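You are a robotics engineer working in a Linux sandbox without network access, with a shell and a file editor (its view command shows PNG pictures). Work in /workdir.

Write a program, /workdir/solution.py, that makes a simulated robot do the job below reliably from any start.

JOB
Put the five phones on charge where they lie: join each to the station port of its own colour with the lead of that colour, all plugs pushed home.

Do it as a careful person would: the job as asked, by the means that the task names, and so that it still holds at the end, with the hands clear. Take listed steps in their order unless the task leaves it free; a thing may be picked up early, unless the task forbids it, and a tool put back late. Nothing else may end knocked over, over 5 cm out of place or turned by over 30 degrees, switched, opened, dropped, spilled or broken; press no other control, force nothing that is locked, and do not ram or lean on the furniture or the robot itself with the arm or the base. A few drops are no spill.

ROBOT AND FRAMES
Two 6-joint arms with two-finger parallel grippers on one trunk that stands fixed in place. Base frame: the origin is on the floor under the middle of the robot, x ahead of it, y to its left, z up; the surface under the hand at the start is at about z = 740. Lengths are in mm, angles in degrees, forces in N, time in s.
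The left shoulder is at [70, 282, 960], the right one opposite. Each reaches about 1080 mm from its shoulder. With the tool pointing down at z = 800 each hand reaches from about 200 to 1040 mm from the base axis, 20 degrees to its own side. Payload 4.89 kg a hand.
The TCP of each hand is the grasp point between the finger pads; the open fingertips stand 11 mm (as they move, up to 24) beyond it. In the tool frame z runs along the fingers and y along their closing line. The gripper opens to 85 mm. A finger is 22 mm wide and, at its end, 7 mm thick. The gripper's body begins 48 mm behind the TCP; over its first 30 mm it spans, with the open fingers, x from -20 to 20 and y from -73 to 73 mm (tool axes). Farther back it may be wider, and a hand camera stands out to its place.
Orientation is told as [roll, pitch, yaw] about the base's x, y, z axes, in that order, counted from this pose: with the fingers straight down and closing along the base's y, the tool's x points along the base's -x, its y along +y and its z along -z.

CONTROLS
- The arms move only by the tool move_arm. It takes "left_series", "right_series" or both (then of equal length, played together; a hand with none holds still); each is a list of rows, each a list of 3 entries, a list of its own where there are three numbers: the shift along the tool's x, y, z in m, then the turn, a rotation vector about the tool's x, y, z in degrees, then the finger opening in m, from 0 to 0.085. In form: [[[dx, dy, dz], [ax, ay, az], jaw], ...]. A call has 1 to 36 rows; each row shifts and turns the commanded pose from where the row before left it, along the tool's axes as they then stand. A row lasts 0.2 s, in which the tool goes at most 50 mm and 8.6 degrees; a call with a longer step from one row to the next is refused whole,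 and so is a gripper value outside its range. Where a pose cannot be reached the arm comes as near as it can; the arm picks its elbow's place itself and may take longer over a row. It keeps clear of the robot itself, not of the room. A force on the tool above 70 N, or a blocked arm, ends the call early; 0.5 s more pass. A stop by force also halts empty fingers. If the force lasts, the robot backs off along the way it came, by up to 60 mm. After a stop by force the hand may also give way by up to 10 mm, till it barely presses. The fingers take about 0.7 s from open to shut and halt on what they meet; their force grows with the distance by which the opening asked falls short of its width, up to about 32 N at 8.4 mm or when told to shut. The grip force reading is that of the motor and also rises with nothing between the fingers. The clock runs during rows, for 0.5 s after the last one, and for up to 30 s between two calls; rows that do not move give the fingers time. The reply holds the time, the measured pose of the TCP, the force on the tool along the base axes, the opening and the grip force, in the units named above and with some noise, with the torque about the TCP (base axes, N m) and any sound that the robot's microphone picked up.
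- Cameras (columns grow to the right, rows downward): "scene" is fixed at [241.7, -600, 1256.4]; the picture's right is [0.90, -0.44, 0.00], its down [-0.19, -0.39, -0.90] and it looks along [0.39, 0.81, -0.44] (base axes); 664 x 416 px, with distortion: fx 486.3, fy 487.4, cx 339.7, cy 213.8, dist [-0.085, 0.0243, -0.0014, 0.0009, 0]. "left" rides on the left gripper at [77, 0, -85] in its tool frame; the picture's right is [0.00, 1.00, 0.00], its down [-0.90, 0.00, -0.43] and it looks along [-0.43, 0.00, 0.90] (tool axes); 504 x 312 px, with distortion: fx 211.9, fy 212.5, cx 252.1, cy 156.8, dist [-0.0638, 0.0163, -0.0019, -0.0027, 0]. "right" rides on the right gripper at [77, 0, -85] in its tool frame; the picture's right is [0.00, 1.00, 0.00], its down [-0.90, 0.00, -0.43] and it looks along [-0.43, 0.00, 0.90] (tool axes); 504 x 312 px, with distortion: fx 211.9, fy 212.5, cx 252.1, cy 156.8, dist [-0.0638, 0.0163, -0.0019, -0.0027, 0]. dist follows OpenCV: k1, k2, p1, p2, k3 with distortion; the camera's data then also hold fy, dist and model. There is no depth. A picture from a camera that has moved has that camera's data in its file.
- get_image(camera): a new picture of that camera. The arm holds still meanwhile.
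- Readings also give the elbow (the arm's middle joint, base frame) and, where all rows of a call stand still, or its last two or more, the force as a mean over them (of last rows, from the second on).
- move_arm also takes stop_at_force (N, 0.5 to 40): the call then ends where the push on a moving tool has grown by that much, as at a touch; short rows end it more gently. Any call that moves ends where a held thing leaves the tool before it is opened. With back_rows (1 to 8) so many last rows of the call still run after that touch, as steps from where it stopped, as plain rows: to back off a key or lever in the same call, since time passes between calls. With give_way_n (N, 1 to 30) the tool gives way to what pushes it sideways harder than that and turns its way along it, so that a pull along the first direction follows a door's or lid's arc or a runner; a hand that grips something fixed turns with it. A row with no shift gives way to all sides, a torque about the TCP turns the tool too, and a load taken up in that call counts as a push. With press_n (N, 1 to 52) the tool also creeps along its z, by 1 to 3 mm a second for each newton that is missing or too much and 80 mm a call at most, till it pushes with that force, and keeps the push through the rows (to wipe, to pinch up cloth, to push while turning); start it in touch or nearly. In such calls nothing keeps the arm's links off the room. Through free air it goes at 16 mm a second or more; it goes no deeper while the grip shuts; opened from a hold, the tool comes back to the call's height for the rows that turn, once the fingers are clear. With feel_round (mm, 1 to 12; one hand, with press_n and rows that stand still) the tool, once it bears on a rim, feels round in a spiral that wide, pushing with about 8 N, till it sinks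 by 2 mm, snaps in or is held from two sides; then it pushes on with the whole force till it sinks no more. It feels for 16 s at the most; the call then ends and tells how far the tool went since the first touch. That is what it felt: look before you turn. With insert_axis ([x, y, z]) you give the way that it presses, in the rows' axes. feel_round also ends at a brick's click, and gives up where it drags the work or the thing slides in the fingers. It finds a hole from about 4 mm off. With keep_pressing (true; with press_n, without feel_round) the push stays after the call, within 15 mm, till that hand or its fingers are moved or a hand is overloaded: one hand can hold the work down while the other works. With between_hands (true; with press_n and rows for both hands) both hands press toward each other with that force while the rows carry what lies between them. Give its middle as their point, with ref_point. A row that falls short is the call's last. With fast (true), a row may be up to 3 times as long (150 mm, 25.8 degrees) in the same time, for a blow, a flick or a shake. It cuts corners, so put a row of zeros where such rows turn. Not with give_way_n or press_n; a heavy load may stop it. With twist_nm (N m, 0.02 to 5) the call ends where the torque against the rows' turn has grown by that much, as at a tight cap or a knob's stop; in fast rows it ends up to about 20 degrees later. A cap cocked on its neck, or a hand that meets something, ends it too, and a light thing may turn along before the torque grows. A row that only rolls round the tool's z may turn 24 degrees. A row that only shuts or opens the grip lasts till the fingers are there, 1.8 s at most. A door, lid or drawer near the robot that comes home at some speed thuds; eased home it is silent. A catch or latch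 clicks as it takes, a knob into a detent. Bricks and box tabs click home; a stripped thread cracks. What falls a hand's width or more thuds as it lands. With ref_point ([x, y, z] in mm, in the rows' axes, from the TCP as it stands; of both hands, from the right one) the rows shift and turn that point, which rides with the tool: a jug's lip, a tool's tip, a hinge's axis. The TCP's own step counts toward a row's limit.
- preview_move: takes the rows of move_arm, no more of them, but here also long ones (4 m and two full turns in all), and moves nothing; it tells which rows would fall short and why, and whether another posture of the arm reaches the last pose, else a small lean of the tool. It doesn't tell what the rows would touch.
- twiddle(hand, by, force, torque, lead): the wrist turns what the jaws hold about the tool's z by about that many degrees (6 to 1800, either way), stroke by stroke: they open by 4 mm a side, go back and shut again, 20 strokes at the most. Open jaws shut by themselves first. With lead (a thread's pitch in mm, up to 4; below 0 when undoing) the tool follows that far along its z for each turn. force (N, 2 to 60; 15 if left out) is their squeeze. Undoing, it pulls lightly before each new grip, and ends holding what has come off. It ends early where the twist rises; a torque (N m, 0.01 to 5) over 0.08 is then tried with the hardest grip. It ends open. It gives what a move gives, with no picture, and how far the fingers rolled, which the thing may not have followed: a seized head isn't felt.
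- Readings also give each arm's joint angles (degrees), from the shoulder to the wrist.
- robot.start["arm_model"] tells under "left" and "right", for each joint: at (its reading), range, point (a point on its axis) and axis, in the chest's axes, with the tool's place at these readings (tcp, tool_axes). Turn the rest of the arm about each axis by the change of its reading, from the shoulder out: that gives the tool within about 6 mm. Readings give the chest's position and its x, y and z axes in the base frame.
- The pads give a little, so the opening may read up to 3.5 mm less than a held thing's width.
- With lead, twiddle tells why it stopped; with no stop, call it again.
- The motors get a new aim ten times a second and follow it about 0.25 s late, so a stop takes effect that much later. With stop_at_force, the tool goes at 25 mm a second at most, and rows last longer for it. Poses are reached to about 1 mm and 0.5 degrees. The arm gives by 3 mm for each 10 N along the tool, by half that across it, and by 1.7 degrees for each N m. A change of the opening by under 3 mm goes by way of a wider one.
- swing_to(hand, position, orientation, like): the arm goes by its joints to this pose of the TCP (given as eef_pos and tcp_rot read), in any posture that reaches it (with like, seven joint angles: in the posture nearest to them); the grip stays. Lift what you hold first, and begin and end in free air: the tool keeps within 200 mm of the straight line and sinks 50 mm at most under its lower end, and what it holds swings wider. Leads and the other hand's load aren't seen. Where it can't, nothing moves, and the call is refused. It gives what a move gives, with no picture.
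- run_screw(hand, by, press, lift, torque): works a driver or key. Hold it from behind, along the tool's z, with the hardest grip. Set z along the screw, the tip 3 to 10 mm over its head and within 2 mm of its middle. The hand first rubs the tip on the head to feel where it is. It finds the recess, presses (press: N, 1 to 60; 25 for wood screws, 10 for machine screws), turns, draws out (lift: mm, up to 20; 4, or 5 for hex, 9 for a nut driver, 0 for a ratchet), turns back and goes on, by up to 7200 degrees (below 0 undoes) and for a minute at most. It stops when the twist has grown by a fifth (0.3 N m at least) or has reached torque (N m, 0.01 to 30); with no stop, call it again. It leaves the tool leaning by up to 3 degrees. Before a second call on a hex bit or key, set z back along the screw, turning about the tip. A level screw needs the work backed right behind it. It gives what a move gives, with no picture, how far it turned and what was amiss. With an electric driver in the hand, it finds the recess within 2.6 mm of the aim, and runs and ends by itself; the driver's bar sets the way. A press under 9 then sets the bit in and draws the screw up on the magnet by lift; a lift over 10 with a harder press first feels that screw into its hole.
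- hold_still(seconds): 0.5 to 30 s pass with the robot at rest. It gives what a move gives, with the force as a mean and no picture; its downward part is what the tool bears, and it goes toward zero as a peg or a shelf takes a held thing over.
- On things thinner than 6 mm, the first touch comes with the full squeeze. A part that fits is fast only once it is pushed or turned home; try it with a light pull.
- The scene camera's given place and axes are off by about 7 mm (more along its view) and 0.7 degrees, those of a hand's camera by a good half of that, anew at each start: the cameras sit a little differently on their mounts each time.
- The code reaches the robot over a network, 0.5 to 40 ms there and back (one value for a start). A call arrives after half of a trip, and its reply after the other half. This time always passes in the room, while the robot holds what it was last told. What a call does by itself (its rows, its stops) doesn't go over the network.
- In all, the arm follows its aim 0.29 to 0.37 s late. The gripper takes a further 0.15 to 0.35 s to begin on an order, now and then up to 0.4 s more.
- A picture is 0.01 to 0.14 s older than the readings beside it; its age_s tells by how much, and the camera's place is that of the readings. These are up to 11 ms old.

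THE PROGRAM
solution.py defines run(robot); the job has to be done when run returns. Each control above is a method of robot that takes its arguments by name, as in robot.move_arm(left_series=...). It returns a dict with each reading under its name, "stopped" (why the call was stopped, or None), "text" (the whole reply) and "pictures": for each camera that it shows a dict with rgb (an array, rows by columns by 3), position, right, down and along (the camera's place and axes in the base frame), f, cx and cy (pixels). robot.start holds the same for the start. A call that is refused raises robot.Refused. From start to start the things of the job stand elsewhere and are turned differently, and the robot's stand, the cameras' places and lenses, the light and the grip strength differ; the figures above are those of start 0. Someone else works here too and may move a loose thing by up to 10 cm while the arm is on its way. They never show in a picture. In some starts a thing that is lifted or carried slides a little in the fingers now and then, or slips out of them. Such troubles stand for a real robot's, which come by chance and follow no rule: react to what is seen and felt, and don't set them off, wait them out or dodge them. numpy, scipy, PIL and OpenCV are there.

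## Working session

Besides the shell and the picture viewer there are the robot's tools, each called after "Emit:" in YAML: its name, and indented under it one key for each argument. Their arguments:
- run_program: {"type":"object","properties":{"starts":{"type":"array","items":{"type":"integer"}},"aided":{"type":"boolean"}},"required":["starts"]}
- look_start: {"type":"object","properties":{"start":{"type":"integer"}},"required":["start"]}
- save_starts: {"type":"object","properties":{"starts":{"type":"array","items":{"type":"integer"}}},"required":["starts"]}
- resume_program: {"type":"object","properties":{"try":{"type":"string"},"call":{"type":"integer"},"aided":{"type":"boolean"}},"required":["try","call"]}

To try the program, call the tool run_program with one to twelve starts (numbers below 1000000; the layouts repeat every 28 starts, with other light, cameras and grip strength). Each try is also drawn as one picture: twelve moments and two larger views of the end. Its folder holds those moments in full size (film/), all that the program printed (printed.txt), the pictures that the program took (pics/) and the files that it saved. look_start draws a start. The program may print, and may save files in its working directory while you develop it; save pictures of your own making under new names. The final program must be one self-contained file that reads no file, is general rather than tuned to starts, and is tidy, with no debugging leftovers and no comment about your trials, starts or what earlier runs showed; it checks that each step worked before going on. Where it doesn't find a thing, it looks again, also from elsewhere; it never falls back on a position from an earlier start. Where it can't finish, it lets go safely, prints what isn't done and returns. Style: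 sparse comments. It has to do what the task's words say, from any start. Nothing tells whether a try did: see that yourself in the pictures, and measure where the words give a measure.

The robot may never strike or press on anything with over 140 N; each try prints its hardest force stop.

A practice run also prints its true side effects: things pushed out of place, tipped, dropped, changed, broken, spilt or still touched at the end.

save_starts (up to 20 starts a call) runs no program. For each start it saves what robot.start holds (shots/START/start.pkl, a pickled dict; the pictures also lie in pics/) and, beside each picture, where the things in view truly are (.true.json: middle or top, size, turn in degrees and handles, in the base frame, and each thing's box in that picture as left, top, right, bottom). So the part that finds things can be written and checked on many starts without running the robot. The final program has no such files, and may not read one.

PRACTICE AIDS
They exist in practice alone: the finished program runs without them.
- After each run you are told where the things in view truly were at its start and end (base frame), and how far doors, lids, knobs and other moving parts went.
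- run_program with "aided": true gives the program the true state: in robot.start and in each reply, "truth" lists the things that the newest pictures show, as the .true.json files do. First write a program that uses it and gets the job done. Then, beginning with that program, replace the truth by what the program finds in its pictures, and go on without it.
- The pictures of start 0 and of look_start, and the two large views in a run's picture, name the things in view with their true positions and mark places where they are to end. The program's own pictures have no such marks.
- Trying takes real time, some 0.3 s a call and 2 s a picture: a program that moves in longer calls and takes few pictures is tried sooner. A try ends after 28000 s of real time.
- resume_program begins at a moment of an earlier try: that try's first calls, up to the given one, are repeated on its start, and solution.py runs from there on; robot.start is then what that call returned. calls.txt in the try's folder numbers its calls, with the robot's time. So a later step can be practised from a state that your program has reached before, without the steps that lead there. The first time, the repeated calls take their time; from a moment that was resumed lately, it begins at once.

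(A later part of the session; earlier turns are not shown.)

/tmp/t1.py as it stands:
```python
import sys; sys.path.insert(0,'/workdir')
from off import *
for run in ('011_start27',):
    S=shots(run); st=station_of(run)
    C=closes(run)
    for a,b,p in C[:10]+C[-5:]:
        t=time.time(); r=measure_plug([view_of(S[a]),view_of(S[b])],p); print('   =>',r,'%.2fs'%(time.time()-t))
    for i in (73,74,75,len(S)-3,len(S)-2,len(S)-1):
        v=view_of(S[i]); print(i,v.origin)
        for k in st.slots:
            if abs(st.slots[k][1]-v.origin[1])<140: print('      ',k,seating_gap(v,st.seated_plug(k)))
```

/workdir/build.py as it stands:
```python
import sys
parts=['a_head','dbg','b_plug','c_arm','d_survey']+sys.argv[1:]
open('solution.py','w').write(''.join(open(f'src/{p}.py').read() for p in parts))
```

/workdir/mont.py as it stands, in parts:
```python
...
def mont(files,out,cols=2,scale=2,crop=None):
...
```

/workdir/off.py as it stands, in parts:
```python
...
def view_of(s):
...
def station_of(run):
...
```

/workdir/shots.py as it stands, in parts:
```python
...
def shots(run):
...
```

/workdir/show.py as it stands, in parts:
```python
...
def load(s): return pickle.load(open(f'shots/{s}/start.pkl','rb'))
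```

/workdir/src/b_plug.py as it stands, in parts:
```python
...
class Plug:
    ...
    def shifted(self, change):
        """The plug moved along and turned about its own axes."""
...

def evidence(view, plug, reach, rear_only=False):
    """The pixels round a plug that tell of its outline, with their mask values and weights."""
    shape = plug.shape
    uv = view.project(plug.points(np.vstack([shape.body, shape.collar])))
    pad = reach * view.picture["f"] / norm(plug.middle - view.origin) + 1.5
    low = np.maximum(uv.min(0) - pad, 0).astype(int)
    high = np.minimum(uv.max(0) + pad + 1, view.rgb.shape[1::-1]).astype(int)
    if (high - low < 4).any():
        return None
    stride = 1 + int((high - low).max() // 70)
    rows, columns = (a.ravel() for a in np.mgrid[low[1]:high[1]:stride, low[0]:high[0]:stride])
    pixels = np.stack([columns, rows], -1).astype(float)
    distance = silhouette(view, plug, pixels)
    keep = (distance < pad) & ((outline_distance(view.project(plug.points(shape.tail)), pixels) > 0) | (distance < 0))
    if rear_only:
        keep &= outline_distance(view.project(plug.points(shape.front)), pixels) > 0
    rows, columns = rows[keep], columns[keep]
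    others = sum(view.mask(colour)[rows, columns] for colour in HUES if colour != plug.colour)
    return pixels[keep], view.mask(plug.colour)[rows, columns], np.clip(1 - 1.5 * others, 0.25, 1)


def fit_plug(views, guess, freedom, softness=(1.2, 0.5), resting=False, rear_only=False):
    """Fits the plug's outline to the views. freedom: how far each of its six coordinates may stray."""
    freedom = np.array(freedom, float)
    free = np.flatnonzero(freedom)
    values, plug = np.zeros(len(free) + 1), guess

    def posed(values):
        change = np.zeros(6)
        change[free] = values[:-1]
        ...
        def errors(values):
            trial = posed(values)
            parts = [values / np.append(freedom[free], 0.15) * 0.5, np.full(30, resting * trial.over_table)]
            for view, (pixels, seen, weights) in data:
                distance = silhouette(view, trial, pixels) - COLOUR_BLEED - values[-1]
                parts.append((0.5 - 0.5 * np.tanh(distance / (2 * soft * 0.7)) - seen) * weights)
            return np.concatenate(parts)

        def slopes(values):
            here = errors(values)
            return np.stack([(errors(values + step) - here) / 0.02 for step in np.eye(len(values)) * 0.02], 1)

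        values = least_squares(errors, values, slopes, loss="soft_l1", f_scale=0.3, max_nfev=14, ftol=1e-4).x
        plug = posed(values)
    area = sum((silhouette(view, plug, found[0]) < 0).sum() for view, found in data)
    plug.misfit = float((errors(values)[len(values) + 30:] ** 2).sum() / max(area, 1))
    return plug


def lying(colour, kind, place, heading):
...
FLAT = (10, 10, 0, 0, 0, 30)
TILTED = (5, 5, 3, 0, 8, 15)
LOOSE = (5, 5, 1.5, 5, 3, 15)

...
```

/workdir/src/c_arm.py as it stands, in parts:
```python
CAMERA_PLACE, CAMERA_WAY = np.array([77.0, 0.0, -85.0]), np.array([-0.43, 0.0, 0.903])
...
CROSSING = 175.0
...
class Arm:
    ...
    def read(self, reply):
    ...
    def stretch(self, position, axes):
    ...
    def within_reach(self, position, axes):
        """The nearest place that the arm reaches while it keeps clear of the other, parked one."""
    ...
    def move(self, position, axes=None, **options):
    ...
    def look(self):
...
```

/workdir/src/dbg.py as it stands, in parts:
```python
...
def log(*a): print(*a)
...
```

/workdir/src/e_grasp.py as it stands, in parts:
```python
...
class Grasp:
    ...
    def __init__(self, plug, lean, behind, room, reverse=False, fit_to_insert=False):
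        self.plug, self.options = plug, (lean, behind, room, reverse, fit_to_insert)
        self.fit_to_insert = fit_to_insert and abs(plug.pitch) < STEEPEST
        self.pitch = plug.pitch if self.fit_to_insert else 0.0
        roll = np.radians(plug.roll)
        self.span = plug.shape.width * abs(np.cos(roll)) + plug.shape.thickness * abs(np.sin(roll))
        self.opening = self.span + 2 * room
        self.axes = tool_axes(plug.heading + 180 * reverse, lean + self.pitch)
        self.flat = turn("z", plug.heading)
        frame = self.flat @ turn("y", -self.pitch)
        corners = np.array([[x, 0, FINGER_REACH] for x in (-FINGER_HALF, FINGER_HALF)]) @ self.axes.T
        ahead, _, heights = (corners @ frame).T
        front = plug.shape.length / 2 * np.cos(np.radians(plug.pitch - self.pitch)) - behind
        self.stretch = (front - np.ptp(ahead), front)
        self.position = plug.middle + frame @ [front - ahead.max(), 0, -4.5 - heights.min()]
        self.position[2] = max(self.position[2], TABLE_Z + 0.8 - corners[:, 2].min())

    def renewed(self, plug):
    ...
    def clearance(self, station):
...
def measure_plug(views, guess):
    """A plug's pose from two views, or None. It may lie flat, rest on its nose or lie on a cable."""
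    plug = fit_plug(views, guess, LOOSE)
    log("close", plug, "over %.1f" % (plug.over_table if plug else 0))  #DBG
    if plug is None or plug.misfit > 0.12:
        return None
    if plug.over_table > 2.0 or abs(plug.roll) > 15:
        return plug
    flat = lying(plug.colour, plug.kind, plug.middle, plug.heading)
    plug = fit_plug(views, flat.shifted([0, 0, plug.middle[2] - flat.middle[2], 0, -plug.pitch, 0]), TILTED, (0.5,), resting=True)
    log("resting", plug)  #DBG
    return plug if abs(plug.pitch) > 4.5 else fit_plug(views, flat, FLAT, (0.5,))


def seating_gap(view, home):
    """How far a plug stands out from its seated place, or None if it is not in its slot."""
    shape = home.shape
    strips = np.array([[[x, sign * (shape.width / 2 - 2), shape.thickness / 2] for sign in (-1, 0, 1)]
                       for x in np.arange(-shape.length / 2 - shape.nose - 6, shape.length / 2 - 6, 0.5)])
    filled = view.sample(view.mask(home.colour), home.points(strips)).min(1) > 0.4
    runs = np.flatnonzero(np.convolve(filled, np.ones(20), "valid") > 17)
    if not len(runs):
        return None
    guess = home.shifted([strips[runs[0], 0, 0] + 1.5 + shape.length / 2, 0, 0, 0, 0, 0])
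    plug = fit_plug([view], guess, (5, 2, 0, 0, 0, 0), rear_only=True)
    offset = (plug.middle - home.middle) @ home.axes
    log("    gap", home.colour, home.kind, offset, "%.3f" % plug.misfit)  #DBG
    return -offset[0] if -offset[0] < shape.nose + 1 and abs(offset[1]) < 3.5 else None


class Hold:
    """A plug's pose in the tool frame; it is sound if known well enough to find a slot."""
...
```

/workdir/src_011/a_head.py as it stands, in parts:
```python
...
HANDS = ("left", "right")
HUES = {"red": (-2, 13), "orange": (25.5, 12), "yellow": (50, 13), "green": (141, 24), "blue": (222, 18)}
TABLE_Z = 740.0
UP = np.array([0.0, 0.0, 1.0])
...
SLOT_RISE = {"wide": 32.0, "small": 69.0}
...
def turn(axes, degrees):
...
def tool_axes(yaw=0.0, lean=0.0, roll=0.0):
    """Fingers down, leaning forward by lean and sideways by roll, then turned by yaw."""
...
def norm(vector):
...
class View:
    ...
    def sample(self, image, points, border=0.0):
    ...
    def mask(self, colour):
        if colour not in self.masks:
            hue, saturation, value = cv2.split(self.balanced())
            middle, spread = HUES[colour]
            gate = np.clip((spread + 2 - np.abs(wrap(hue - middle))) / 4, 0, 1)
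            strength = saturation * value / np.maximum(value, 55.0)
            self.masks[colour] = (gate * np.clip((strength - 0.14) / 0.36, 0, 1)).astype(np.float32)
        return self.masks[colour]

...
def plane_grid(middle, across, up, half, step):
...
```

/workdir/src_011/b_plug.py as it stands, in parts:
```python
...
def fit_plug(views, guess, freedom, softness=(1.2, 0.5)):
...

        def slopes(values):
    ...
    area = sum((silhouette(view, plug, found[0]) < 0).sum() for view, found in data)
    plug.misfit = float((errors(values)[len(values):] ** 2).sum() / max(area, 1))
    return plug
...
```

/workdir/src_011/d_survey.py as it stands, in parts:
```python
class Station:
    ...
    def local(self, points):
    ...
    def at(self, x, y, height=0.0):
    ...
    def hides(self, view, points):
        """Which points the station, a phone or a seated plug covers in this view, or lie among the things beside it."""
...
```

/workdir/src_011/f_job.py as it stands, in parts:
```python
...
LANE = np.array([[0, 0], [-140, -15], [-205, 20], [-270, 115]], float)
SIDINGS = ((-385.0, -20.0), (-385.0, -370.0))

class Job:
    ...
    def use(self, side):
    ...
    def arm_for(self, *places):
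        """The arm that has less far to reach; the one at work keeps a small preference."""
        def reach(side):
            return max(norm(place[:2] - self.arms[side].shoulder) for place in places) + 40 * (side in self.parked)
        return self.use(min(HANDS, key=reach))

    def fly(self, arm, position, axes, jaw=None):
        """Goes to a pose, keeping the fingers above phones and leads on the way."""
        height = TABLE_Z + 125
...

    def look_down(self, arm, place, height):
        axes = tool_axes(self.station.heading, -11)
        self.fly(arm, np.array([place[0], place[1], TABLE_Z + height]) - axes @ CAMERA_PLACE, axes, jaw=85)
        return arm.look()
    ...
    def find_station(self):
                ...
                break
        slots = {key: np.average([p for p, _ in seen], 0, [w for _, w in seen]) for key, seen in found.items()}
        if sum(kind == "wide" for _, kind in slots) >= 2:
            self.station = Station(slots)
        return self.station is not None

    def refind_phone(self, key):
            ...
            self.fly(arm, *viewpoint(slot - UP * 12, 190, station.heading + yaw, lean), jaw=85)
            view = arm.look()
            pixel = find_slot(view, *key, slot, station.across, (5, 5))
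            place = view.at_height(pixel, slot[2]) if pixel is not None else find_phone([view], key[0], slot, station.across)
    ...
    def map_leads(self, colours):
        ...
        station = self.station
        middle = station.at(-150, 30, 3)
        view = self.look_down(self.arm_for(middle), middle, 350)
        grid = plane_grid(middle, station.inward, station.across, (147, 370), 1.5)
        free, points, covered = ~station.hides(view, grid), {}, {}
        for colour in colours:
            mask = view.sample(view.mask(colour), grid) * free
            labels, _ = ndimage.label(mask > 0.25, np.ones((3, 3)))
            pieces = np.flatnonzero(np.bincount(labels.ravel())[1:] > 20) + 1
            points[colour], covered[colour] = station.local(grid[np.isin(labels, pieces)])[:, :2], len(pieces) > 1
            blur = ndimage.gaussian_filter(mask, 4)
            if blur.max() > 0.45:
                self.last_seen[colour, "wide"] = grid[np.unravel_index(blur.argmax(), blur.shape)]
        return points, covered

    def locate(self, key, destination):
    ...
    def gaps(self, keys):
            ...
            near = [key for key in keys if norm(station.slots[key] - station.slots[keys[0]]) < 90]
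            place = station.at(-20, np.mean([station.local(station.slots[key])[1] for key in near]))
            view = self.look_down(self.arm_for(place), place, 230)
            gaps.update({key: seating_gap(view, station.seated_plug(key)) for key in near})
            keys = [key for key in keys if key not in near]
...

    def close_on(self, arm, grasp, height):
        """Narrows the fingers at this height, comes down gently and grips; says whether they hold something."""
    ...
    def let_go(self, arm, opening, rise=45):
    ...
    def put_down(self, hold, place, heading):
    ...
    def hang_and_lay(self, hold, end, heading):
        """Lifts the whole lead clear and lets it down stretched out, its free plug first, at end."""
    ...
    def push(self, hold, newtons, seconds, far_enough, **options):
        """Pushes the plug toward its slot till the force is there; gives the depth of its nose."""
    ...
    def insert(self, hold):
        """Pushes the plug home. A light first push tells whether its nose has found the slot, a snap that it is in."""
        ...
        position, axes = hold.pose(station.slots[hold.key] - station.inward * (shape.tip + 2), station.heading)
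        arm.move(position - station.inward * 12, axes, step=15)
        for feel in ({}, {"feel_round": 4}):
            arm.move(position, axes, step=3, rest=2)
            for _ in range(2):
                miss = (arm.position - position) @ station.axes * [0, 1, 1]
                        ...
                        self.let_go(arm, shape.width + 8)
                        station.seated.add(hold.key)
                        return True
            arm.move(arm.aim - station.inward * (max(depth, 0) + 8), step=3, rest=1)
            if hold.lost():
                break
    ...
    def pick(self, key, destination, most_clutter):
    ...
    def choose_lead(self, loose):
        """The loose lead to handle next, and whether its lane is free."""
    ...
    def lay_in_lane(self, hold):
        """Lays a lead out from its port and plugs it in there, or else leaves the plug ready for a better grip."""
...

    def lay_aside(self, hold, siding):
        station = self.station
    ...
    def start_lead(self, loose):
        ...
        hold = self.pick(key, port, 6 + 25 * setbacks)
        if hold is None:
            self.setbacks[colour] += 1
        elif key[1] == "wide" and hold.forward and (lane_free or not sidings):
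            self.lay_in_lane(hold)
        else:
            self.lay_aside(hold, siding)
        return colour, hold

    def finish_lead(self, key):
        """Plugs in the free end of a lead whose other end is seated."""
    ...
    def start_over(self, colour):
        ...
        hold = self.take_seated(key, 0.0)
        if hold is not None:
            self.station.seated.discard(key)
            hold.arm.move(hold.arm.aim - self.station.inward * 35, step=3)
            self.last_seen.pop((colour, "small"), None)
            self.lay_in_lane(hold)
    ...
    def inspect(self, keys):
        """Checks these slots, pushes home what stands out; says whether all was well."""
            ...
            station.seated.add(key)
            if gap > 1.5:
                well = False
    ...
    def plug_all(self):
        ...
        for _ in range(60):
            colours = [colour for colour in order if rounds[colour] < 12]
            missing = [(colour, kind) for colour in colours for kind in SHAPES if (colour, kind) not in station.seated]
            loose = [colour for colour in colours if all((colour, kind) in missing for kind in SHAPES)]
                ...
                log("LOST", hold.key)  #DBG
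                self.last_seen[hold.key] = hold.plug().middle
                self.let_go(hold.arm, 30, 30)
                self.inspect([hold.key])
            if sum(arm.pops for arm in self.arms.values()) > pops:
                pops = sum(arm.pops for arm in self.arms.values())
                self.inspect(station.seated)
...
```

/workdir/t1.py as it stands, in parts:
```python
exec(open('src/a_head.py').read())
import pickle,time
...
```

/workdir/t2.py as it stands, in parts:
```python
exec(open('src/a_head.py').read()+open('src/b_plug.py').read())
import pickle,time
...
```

```bash
cd /workdir; python3 - <<'EOF'
def sub(path, old, new, count=1):
    s=open(path).read()
    assert s.count(old)>=1, (path, old)
    if count==1: assert s.count(old)==1, (path, old, s.count(old))
    open(path,'w').write(s.replace(old,new))
p='src/b_plug.py'
sub(p,', resting=False, rear_only',', rear_only')
sub(p,', np.full(30, resting * trial.over_table)]',']')
sub(p,'len(values) + 30:','len(values):')
sub(p,'TILTED = (5, 5, 3, 0, 8, 15)\n','')
p='src/e_grasp.py'
sub(p,'''    flat = lying(plug.colour, plug.kind, plug.middle, plug.heading)
    plug = fit_plug(views, flat.shifted([0, 0, plug.middle[2] - flat.middle[2], 0, -plug.pitch, 0]), TILTED, (0.5,), resting=True)
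    log("resting", plug)  #DBG
    return plug if abs(plug.pitch) > 4.5 else fit_plug(views, flat, FLAT, (0.5,))
''','''    flat = lying(plug.colour, plug.kind, plug.middle, plug.heading)
    if abs(plug.pitch) < 5.5:
        return fit_plug(views, flat, FLAT, (0.5,))
    plug = flat.shifted([0, 0, 0, 0, -plug.pitch, 0])
    plug.middle[2] -= plug.over_table
    return plug
''')
sub(p,'''    shape = home.shape
    strips = np.array([[[x, sign * (shape.width / 2 - 2), shape.thickness / 2] for sign in (-1, 0, 1)]
                       for x in np.arange(-shape.length / 2 - shape.nose - 6, shape.length / 2 - 6, 0.5)])
''','''    shape = home.shape
    widest = shape.nose + (1 if home.kind == "wide" else 20)
    strips = np.array([[[x, sign * (shape.width / 2 - 2), shape.thickness / 2] for sign in (-1, 0, 1)]
                       for x in np.arange(-shape.length / 2 - widest - 5, shape.length / 2 - 6, 0.5)])
''')
sub(p,'if -offset[0] < shape.nose + 1 and','if -offset[0] < widest and')

p='src/f_job.py'
sub(p,'SIDINGS = ((-385.0, -20.0), (-385.0, -370.0))','SIDINGS = {"left": (-385.0, -20.0), "right": (-385.0, -370.0)}')
sub(p,'''        def reach(side):
            return max(norm(place[:2] - self.arms[side].shoulder) for place in places) + 40 * (side in self.parked)
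        return self.use(min(HANDS, key=reach))
''','''        def reach(side):
            arm = self.arms[side]
            beyond = arm.sign * places[0][1] < 25 - CROSSING
            return max(norm((place - arm.shoulder)[:2]) for place in places) + 40 * (side in self.parked) + 1000 * beyond
        return self.use(min(HANDS, key=reach))
''')
sub(p,'''    def look_down(self, arm, place, height):
        axes = tool_axes(self.station.heading, -11)
''','''    def look_down(self, arm, place, height, lean=-11):
        axes = tool_axes(self.station.heading, lean)
''')
sub(p,'''        slots = {key: np.average([p for p, _ in seen], 0, [w for _, w in seen]) for key, seen in found.items()}
''','''        slots = {key: np.average([p for p, _ in seen], 0, [w for _, w in seen]) for key, seen in found.items()}
        for (_, kind), place in slots.items():
            place[2] = TABLE_Z + SLOT_RISE[kind]
''')
sub(p,'''        middle = station.at(-150, 30, 3)
        view = self.look_down(self.arm_for(middle), middle, 350)
        grid = plane_grid(middle, station.inward, station.across, (147, 370), 1.5)
        free, points, covered = ~station.hides(view, grid), {}, {}
        for colour in colours:
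            mask = view.sample(view.mask(colour), grid) * free
            labels, _ = ndimage.label(mask > 0.25, np.ones((3, 3)))
            pieces = np.flatnonzero(np.bincount(labels.ravel())[1:] > 20) + 1
            points[colour], covered[colour] = station.local(grid[np.isin(labels, pieces)])[:, :2], len(pieces) > 1
            blur = ndimage.gaussian_filter(mask, 4)
            if blur.max() > 0.45:
                self.last_seen[colour, "wide"] = grid[np.unravel_index(blur.argmax(), blur.shape)]
        return points, covered
''','''        middle = station.at(-185, 30, 3)
        view = self.look_down(self.arm_for(middle), middle, 380, -9)
        grid = plane_grid(middle, station.inward, station.across, (174, 400), 1.5)
        free, points, covered = ~station.hides(view, grid), {}, {}
        masks = {colour: view.sample(view.mask(colour), grid) * free for colour in HUES}
        for colour in colours:
            labels, _ = ndimage.label(masks[colour] > 0.25, np.ones((3, 3)))
            pieces = np.flatnonzero(np.bincount(labels.ravel())[1:] > 20) + 1
            own = np.isin(labels, pieces)
            others = sum(mask for other, mask in masks.items() if other != colour) > 0.25
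            bridges = ndimage.binary_dilation(own, iterations=5) & ndimage.binary_dilation(others, iterations=2)
            covered[colour] = ndimage.label(own | bridges, np.ones((3, 3)))[0][own].max(initial=0) > 0 and len(
                np.unique(ndimage.label(own | bridges, np.ones((3, 3)))[0][own])) < len(pieces)
            points[colour] = station.local(grid[own])[:, :2]
            blur = ndimage.gaussian_filter(masks[colour], 4)
            if blur.max() > 0.45 and colour not in self.aside:
                self.last_seen[colour, "wide"] = grid[np.unravel_index(blur.argmax(), blur.shape)]
        return points, covered
''')
sub(p,'''            covered[colour] = ndimage.label(own | bridges, np.ones((3, 3)))[0][own].max(initial=0) > 0 and len(
                np.unique(ndimage.label(own | bridges, np.ones((3, 3)))[0][own])) < len(pieces)
''','''            joined, _ = ndimage.label(own | bridges, np.ones((3, 3)))
            covered[colour] = len(np.unique(joined[own])) < len(pieces)
''')
sub(p,'''            place = station.at(-20, np.mean([station.local(station.slots[key])[1] for key in near]))
            view = self.look_down(self.arm_for(place), place, 230)
''','''            place = station.at(-55, np.mean([station.local(station.slots[key])[1] for key in near]))
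            view = self.look_down(self.arm_for(place), place, 235, 10)
''')
s=open(p).read()
a=s.index('        view = arm.look()\n        plug = fit_plug([overhead, view], plug, LOOSE)')
b=s.index('    def close_on(')
s=s[:a]+'''        plug = measure_plug([overhead, arm.look()], plug)
        if plug is None:
            return None
        grasp = grasp.renewed(plug)
        if grasp.clearance(station) < 1.0 or not self.close_on(arm, grasp, height):
            return None
        # The pads square the plug up; its height, pitch and lengthwise place stay as they lay.
        side = arm.axes[:, 1] * np.sign(arm.axes[:, 1] @ grasp.flat[:, 1])
        ahead = grasp.frame[:, 0] - side * (grasp.frame[:, 0] @ side)
        ahead /= norm(ahead)
        middle = plug.middle - side * ((plug.middle - arm.position) @ side)
        held = Plug(plug.colour, plug.kind, middle, np.stack([ahead, side, np.cross(ahead, side)], 1))
        sound = grasp.fit_to_insert and abs(arm.width - plug.shape.width - 0.6) < 1.6
        sound = sound and arm.position[2] - grasp.position[2] < 2.2
        if sound:
            seen = fit_plug([arm.look()], held, (3, 1, 0, 0, 0, 0), (0.8, 0.5))
            offset = (seen.middle - held.middle) @ held.axes
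            log("in hand", offset, seen.misfit)  #DBG
            if seen.misfit < 0.1:
                sound = abs(offset[0]) < 3.0 and abs(offset[1]) < 2.0
                held = held.shifted([0, 0.6 * offset[1], 0, 0, 0, 0])
        return Hold(arm, held, sound)

'''+s[b:]
open(p,'w').write(s)
sub('src/e_grasp.py','frame = self.flat @ turn("y", -self.pitch)','self.frame = self.flat @ turn("y", -self.pitch)')
sub('src/e_grasp.py','(corners @ frame).T','(corners @ self.frame).T')
sub('src/e_grasp.py','plug.middle + frame @','plug.middle + self.frame @')
sub(p,'''        arm.move(position - station.inward * 12, axes, step=15)
''','''        arm.move(position - station.inward * 12, axes, step=15)
        seen = fit_plug([arm.look()], hold.plug(), (3, 1, 0, 0, 0, 0), (0.8, 0.5), rear_only=True)  #DBG
        log("before insert", seen and (seen.middle - hold.plug().middle) @ hold.plug().axes, seen and seen.misfit)  #DBG
''')
sub(p,'''                        station.seated.add(hold.key)
                        return True
''','''                        station.seated.add(hold.key)
                        self.setbacks[hold.key[0]] = 0
                        return True
''')
s=open(p).read()
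a=s.index('    def lay_aside(')
b=s.index('    def finish_lead(')
s=s[:a]+'''    def lay_aside(self, hold):
        station, side = self.station, hold.arm.side
        x, y = SIDINGS[side]
        end = station.at(x, y - 50 * hold.arm.sign * (side in self.aside.values()))
        if self.hang_and_lay(hold, end, station.heading + 90):
            self.put_down(hold, end + station.across * 300, station.heading + 90)
            self.aside[hold.key[0]] = side

    def start_lead(self, loose):
        """Plugs one more lead into the station, or clears the way for that."""
        colour, lane_free = self.choose_lead(loose)
        port, setbacks = self.station.slots[colour, "wide"], self.setbacks[colour]
        log("=== start", colour, lane_free, setbacks, "t %.0f" % max(a.reply["clock"] for a in self.arms.values()))  #DBG
        key = (colour, "small" if setbacks % 3 == 2 else "wide")
        hold = self.pick(key, port, 6 + 25 * setbacks)
        if hold is None or key[1] == "small":
            self.setbacks[colour] += 1
        if hold is not None:
            was_aside = self.aside.pop(colour, None)
            no_choice = was_aside or hold.arm.side in self.aside.values()
            if key[1] == "wide" and hold.forward and (lane_free or no_choice):
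                self.lay_in_lane(hold)
            else:
                self.lay_aside(hold)
        return colour, hold

'''+s[b:]
open(p,'w').write(s)
sub(p,'''                if hold is not None:
                    self.push(hold, 15, 2.0, hold.shape.nose + 4)
                    self.let_go(hold.arm, hold.shape.width + 8)
''','''                if hold is None:
                    station.seated.discard(key)
                else:
                    self.push(hold, 15, 2.0, hold.shape.nose + 4)
                    self.let_go(hold.arm, hold.shape.width + 8)
''')
sub(p,'if gap > 1.5:','if gap > 1.8:')
sub(p,'''            colours = [colour for colour in order if rounds[colour] < 12]
''','''            if max(a.reply["clock"] for a in self.arms.values()) > 800: return  #DBG
            colours = [colour for colour in order if rounds[colour] < 7]
''')
sub(p,'''                self.last_seen[hold.key] = hold.plug().middle
                self.let_go(hold.arm, 30, 30)
                self.inspect([hold.key])
''','''                self.last_seen[hold.key] = hold.plug().middle
                self.let_go(hold.arm, 30, 30)
                if norm(self.last_seen[hold.key] - station.slots[hold.key]) < 50:
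                    self.inspect([hold.key])
''')
EOF
python3 build.py e_grasp f_job
cat > /tmp/t3.py <<'EOF'
import sys; sys.path.insert(0,'/workdir')
from off import *
from show import load
class R: pass
r=R(); r.start=load(27)
for run,idx in (('011_start27',(17,25,28,32)),('011_start3',(17,21,25))):
    S=shots(run); st=station_of(run)
    job=Job(r); job.station=st; job.arm_for=lambda *a:None
    for i in idx:
        job.look_down=lambda *a: view_of(S[i])
        t=time.time(); print(i,job.choose_lead(list(HUES)), time.time()-t, {k[0]:v.round() for k,v in job.last_seen.items()})
a=job.arms['right']; print(a.stretch(np.array([887.8,-166.3,877.9]),tool_axes(0,-10)))
for side,y in (('left',74),('left',174),('right',74)):
  a=job.arms[side]
  for nm,pl,h,l in (('map',869.5-185,380,-9),('gap',869.5-55,235,10),('loc',869.5-25,205,-11),('loc',869.5-110,260,-11)):
    ax=tool_axes(0,l); P=np.array([pl,y,740+h])-ax@CAMERA_PLACE; print(side,y,nm,P,a.stretch(P,ax),a.within_reach(P,ax)-P)
  P=np.array([869.5-110,y,1105]); ax=tool_axes(0,10); print('hang',a.stretch(P,ax))
  P=np.array([869.5-22,y-100,793]); ax=tool_axes(0,10); print('ins',a.stretch(P,ax))
EOF
python3 /tmp/t3.py
```

```text
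blockers {'red': {'yellow', 'green'}, 'orange': set(), 'yellow': {'red'}, 'green': {'orange'}, 'blue': set()} covered [] -> orange
17 ('orange', True) 0.507568359375 {'red': array([679., 323., 743.]), 'orange': array([727., -11., 743.]), 'yellow': array([812., 175., 743.]), 'green': array([745., 211., 743.]), 'blue': array([ 779., -142.,  743.])}
blockers {'red': {'yellow', 'green'}, 'orange': set(), 'yellow': {'red'}, 'green': set(), 'blue': set()} covered [] -> green
25 ('green', True) 0.5124530792236328 {'red': array([679., 323., 743.]), 'orange': array([859., -44., 743.]), 'yellow': array([812., 175., 743.]), 'green': array([745., 211., 743.]), 'blue': array([617., -35., 743.])}
blockers {'red': {'green'}, 'orange': set(), 'yellow': {'red'}, 'green': set(), 'blue': set()} covered [] -> green
28 ('green', True) 0.4696660041809082 {'red': array([679., 323., 743.]), 'orange': array([859., -44., 743.]), 'yellow': array([812., 175., 743.]), 'green': array([745., 211., 743.]), 'blue': array([617., -35., 743.])}
blockers {'red': set(), 'orange': set(), 'yellow': {'red'}, 'green': set(), 'blue': set()} covered [] -> red
32 ('red', True) 0.5863633155822754 {'red': array([679., 323., 743.]), 'orange': array([859., -44., 743.]), 'yellow': array([812., 175., 743.]), 'green': array([610., 223., 743.]), 'blue': array([617., -35., 743.])}
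blockers {'red': {'green'}, 'orange': set(), 'yellow': {'red'}, 'green': {'yellow'}, 'blue': set()} covered [] -> orange
17 ('orange', True) 0.5094873905181885 {'red': array([773., 306., 743.]), 'orange': array([729., -70., 743.]), 'yellow': array([774.,  33., 743.]), 'green': array([768., 171., 743.]), 'blue': array([ 765., -204.,  743.])}
blockers {'red': {'green'}, 'orange': set(), 'yellow': {'red'}, 'green': {'yellow'}, 'blue': set()} covered [] -> orange
21 ('orange', True) 0.5310380458831787 {'red': array([771., 306., 743.]), 'orange': array([558.,  33., 743.]), 'yellow': array([774.,  33., 743.]), 'green': array([768., 171., 743.]), 'blue': array([ 765., -204.,  743.])}
blockers {'red': {'green'}, 'orange': set(), 'yellow': {'red'}, 'green': {'yellow'}, 'blue': set()} covered [] -> orange
25 ('orange', True) 0.5492026805877686 {'red': array([773., 306., 743.]), 'orange': array([809., -94., 743.]), 'yellow': array([774.,  33., 743.]), 'green': array([768., 171., 743.]), 'blue': array([557., -91., 743.])}
816.2331211693978
left 74 map [ 747.26   74.   1024.  ] 762.8017296621607 [0. 0. 0.]
left 74 gap [905.09  74.   904.66] 783.3556547890715 [0. 0. 0.]
left 74 loc [903.87  74.   846.87] 859.2124875485122 [-51.34  21.05   0.  ]
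left 74 loc [818.87  74.   901.87] 792.7698362417718 [0. 0. 0.]
hang 730.8359802620656
ins 761.6222806927804
left 174 map [ 747.26  174.   1024.  ] 728.4107478553444 [0. 0. 0.]
left 174 gap [905.09 174.   904.66] 749.2053729569602 [0. 0. 0.]
left 174 loc [903.87 174.   846.87] 827.9547140770325 [-23.11   6.74   0.  ]
left 174 loc [818.87 174.   901.87] 759.2225091117556 [0. 0. 0.]
hang 694.8806098008597
ins 714.3618003565238
right 74 map [ 747.26   74.   1024.  ] 831.0192318764368 [-23.53 -16.92   0.  ]
right 74 gap [905.09  74.   904.66] 851.1037202212797 [-41.09 -24.02   0.  ]
right 74 loc [903.87  74.   846.87] 921.7222684668777 [-102.07  -59.75    0.  ]
right 74 loc [818.87  74.   901.87] 859.4077178300779 [-47.33 -30.81   0.  ]
hang 801.9477796911474
ins 735.8890286232604
```

```bash
cd /workdir; cat > /tmp/t4.py <<'EOF'
import sys; sys.path.insert(0,'/workdir')
from off import *
from mont import mont
ims=[]
for run,i in (('011_start27',17),('011_start3',17)):
    S=shots(run); st=station_of(run); v=view_of(S[i])
    grid=plane_grid(st.at(-150,130,3),st.inward,st.across,(150,200),0.7)
    im=v.sample(v.rgb,grid)[...,::-1].astype(np.uint8); ims.append(im)
    m=np.zeros_like(im,float)
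    for c,col in dict(red=(0,0,255),orange=(0,128,255),yellow=(0,255,255),green=(0,255,0),blue=(255,0,0)).items():
        m+=(v.sample(v.mask(c),grid)*~st.hides(v,grid))[...,None]*col
    ims.append(np.clip(m,0,255).astype(np.uint8))
mont(ims,'v/a.png',4,1)
EOF
python3 /tmp/t4.py
```

```text
(no output)
```

View /workdir/v/a.png

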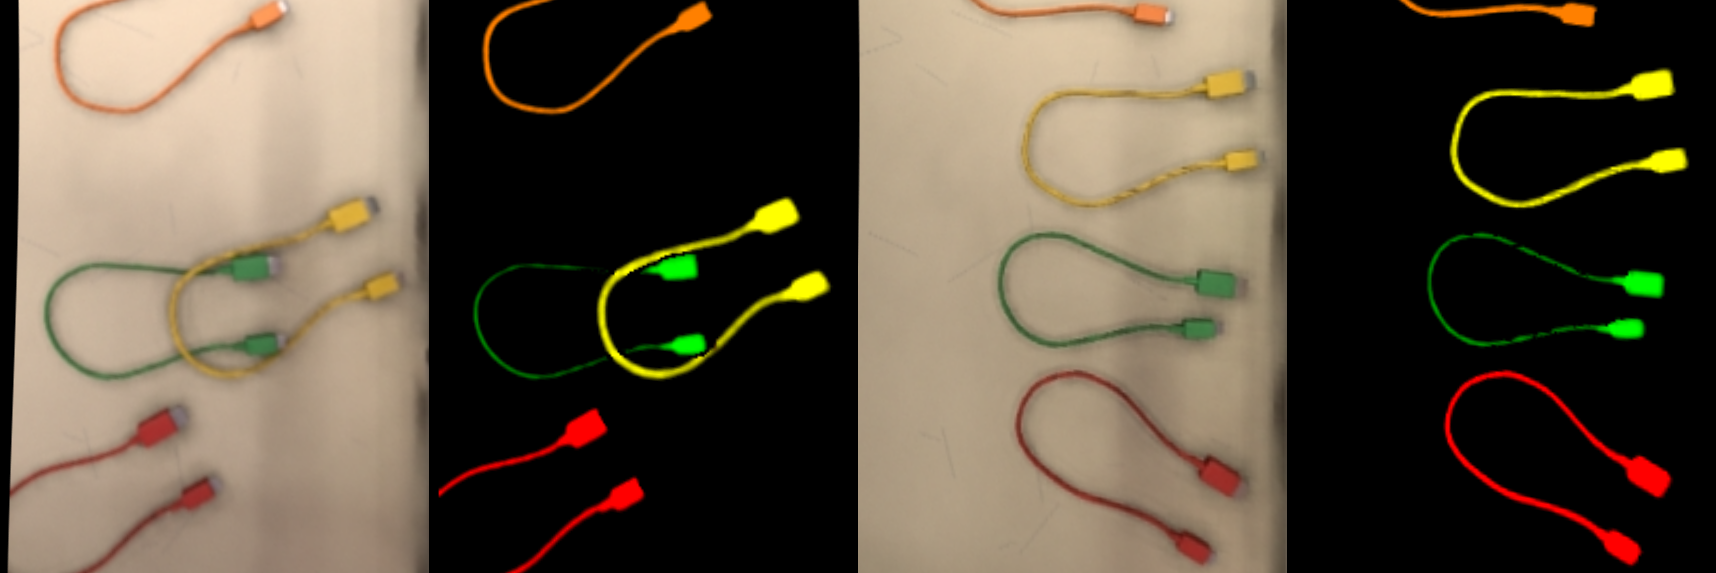

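```bash
cd /workdir; python3 - <<'EOF'
def sub(path, old, new):
    s=open(path).read(); assert s.count(old)==1,(path,old,s.count(old)); open(path,'w').write(s.replace(old,new))
p='src/a_head.py'
sub(p,'''HUES = {"red": (-2, 13), "orange": (25.5, 12), "yellow": (50, 13), "green": (141, 24), "blue": (222, 18)}
''','''# Hue, its spread and the full saturation of each colour.
HUES = {"red": (-2, 13, 0.75), "orange": (25.5, 12, 0.75), "yellow": (50, 13, 0.75),
        "green": (141, 24, 0.52), "blue": (222, 18, 0.75)}
''')
sub(p,'middle, spread = HUES[colour]','middle, spread, full = HUES[colour]')
sub(p,'strength = saturation * value / np.maximum(value, 55.0)','strength = saturation / full * value / np.maximum(value, 55.0)')
sub(p,'(strength - 0.14) / 0.36','(strength - 0.187) / 0.48')
p='src/f_job.py'
sub(p,'iterations=5) & ndimage.binary_dilation(others, iterations=2)','iterations=8) & ndimage.binary_dilation(others, iterations=4)')
EOF
python3 build.py e_grasp f_job; python3 /tmp/t4.py; python3 /tmp/t3.py | grep block; python3 /tmp/t1.py | grep -E "green"
```

```text
blockers {'red': {'yellow', 'green'}, 'orange': set(), 'yellow': {'red'}, 'green': {'orange'}, 'blue': set()} covered ['yellow', 'green'] -> orange
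blockers {'red': {'yellow', 'green'}, 'orange': set(), 'yellow': {'red'}, 'green': set(), 'blue': set()} covered ['green'] -> orange
blockers {'red': {'green'}, 'orange': set(), 'yellow': {'red'}, 'green': set(), 'blue': set()} covered [] -> green
blockers {'red': set(), 'orange': set(), 'yellow': {'red'}, 'green': set(), 'blue': set()} covered [] -> red
blockers {'red': {'green'}, 'orange': set(), 'yellow': {'red'}, 'green': {'yellow'}, 'blue': set()} covered [] -> orange
blockers {'red': {'green'}, 'orange': set(), 'yellow': {'red'}, 'green': {'yellow'}, 'blue': set()} covered [] -> orange
blockers {'red': {'green'}, 'orange': set(), 'yellow': {'red'}, 'green': {'yellow'}, 'blue': set()} covered [] -> orange
close <green wide [744.5 210.7 745.5] h-5.9 p-4.8 r0.5 m0.021> over 0.4
   => <green wide [744.8 210.6 744.2] h-6.0 p0.0 r0.0 m0.031> 0.38s
close <green small [608.1 210.  744.8] h124.4 p-2.4 r-1.6 m0.015> over 0.1
   => <green small [608.  210.2 744.2] h124.6 p0.0 r0.0 m0.019> 0.44s
       ('green', 'small') None
    gap green wide [ 0.   -0.11  0.  ] 0.013
       ('green', 'wide') -0.0010043186202509037
       ('green', 'small') None
    gap green wide [ 0.04 -0.28  0.  ] 0.021
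       ('green', 'wide') -0.036644596103539984
```

View /workdir/v/a.png

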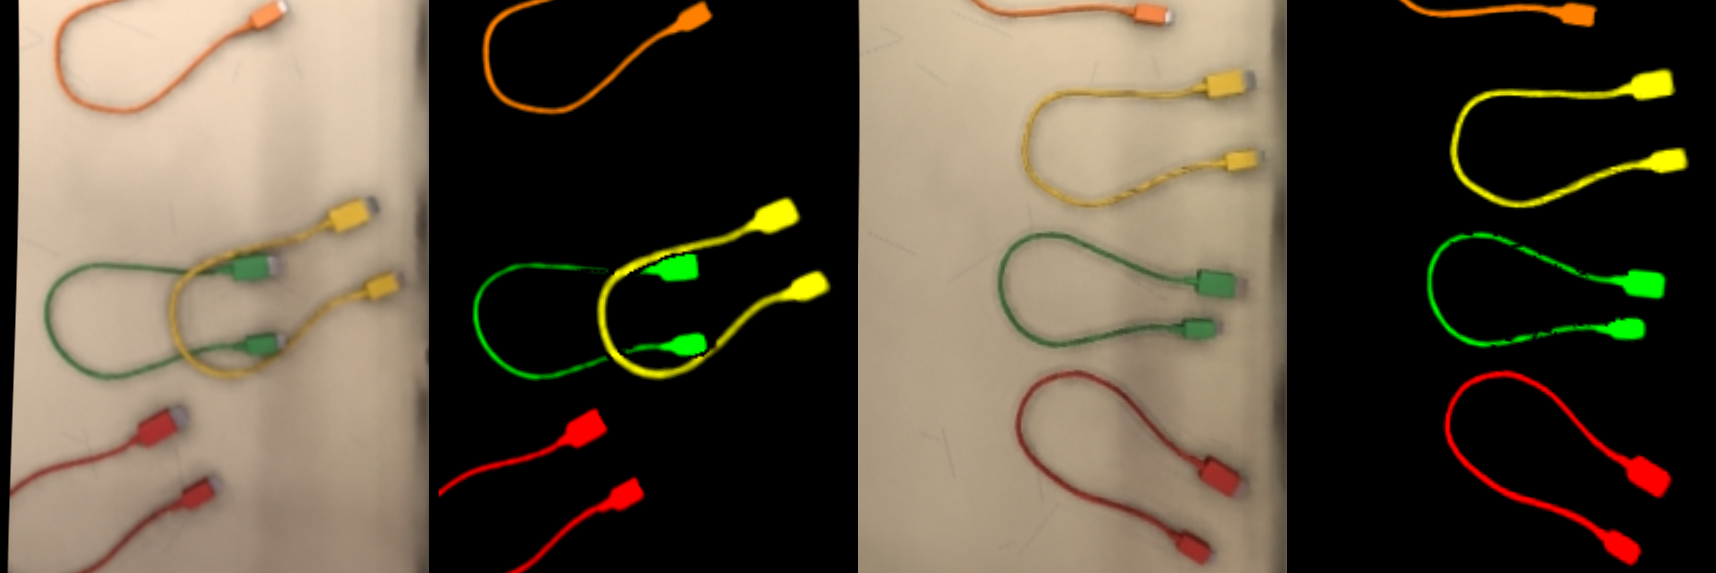

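```bash
cd /workdir; cat > /tmp/t5.py <<'EOF'
import sys; sys.path.insert(0,'/workdir')
from off import *
for run,i in (('011_start27',17),('011_start3',17)):
    S=shots(run); st=station_of(run); v=view_of(S[i])
    grid=plane_grid(st.at(-150,130,3),st.inward,st.across,(140,300),0.7)
    h=v.sample(v.rgb/v.camera.white,grid).astype(np.float32); h=cv2.cvtColor(h,cv2.COLOR_RGB2HSV)
    k=(h[...,1]>0.18)&~st.hides(v,grid)
    print(v.camera.white, np.histogram(h[...,0][k],np.arange(0,361,10))[0])
    k=(h[...,1]<0.18)&~st.hides(v,grid); print(np.percentile(h[...,1][k],[50,90,99]))
EOF
python3 /tmp/t5.py
```

```text
[1.12 1.   0.88] [3472  384 5219   77 6210  431  128   94   70   77   65  205 1370  910  896   32   14    0    0    0    0    0    0    0    0    0    0    0    0    0    0    2    8
   22   43 1507]
[0.02 0.06 0.13]
[1.13 1.02 0.86] [4648   95 5730    0 4903 1223    0    0    0    0   13  332 1930 1045  863    8    0    0    0    0    0    0    0    0    0    0    0    0    0    0    0    0    2
   13   52 1371]
[0.02 0.05 0.13]
```

```bash
cd /workdir; sed -i 's/"green": (141, 24, 0.52)/"green": (133, 29, 0.52)/' src/a_head.py; python3 build.py e_grasp f_job; python3 /tmp/t3.py | grep block; python3 -m pyflakes solution.py 2>&1 | head
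```

```text
blockers {'red': {'yellow', 'green'}, 'orange': set(), 'yellow': {'red'}, 'green': {'orange'}, 'blue': set()} covered ['yellow', 'green'] -> orange
blockers {'red': {'yellow', 'green'}, 'orange': set(), 'yellow': {'red'}, 'green': set(), 'blue': set()} covered ['green'] -> orange
blockers {'red': {'green'}, 'orange': set(), 'yellow': {'red'}, 'green': set(), 'blue': set()} covered [] -> green
blockers {'red': set(), 'orange': set(), 'yellow': {'red'}, 'green': set(), 'blue': set()} covered [] -> red
blockers {'red': {'green'}, 'orange': set(), 'yellow': {'red'}, 'green': {'yellow'}, 'blue': set()} covered [] -> orange
blockers {'red': {'green'}, 'orange': set(), 'yellow': {'red'}, 'green': {'yellow'}, 'blue': set()} covered [] -> orange
blockers {'red': {'green'}, 'orange': set(), 'yellow': {'red'}, 'green': {'yellow'}, 'blue': set()} covered [] -> orange
python3.13: No module named pyflakes
```

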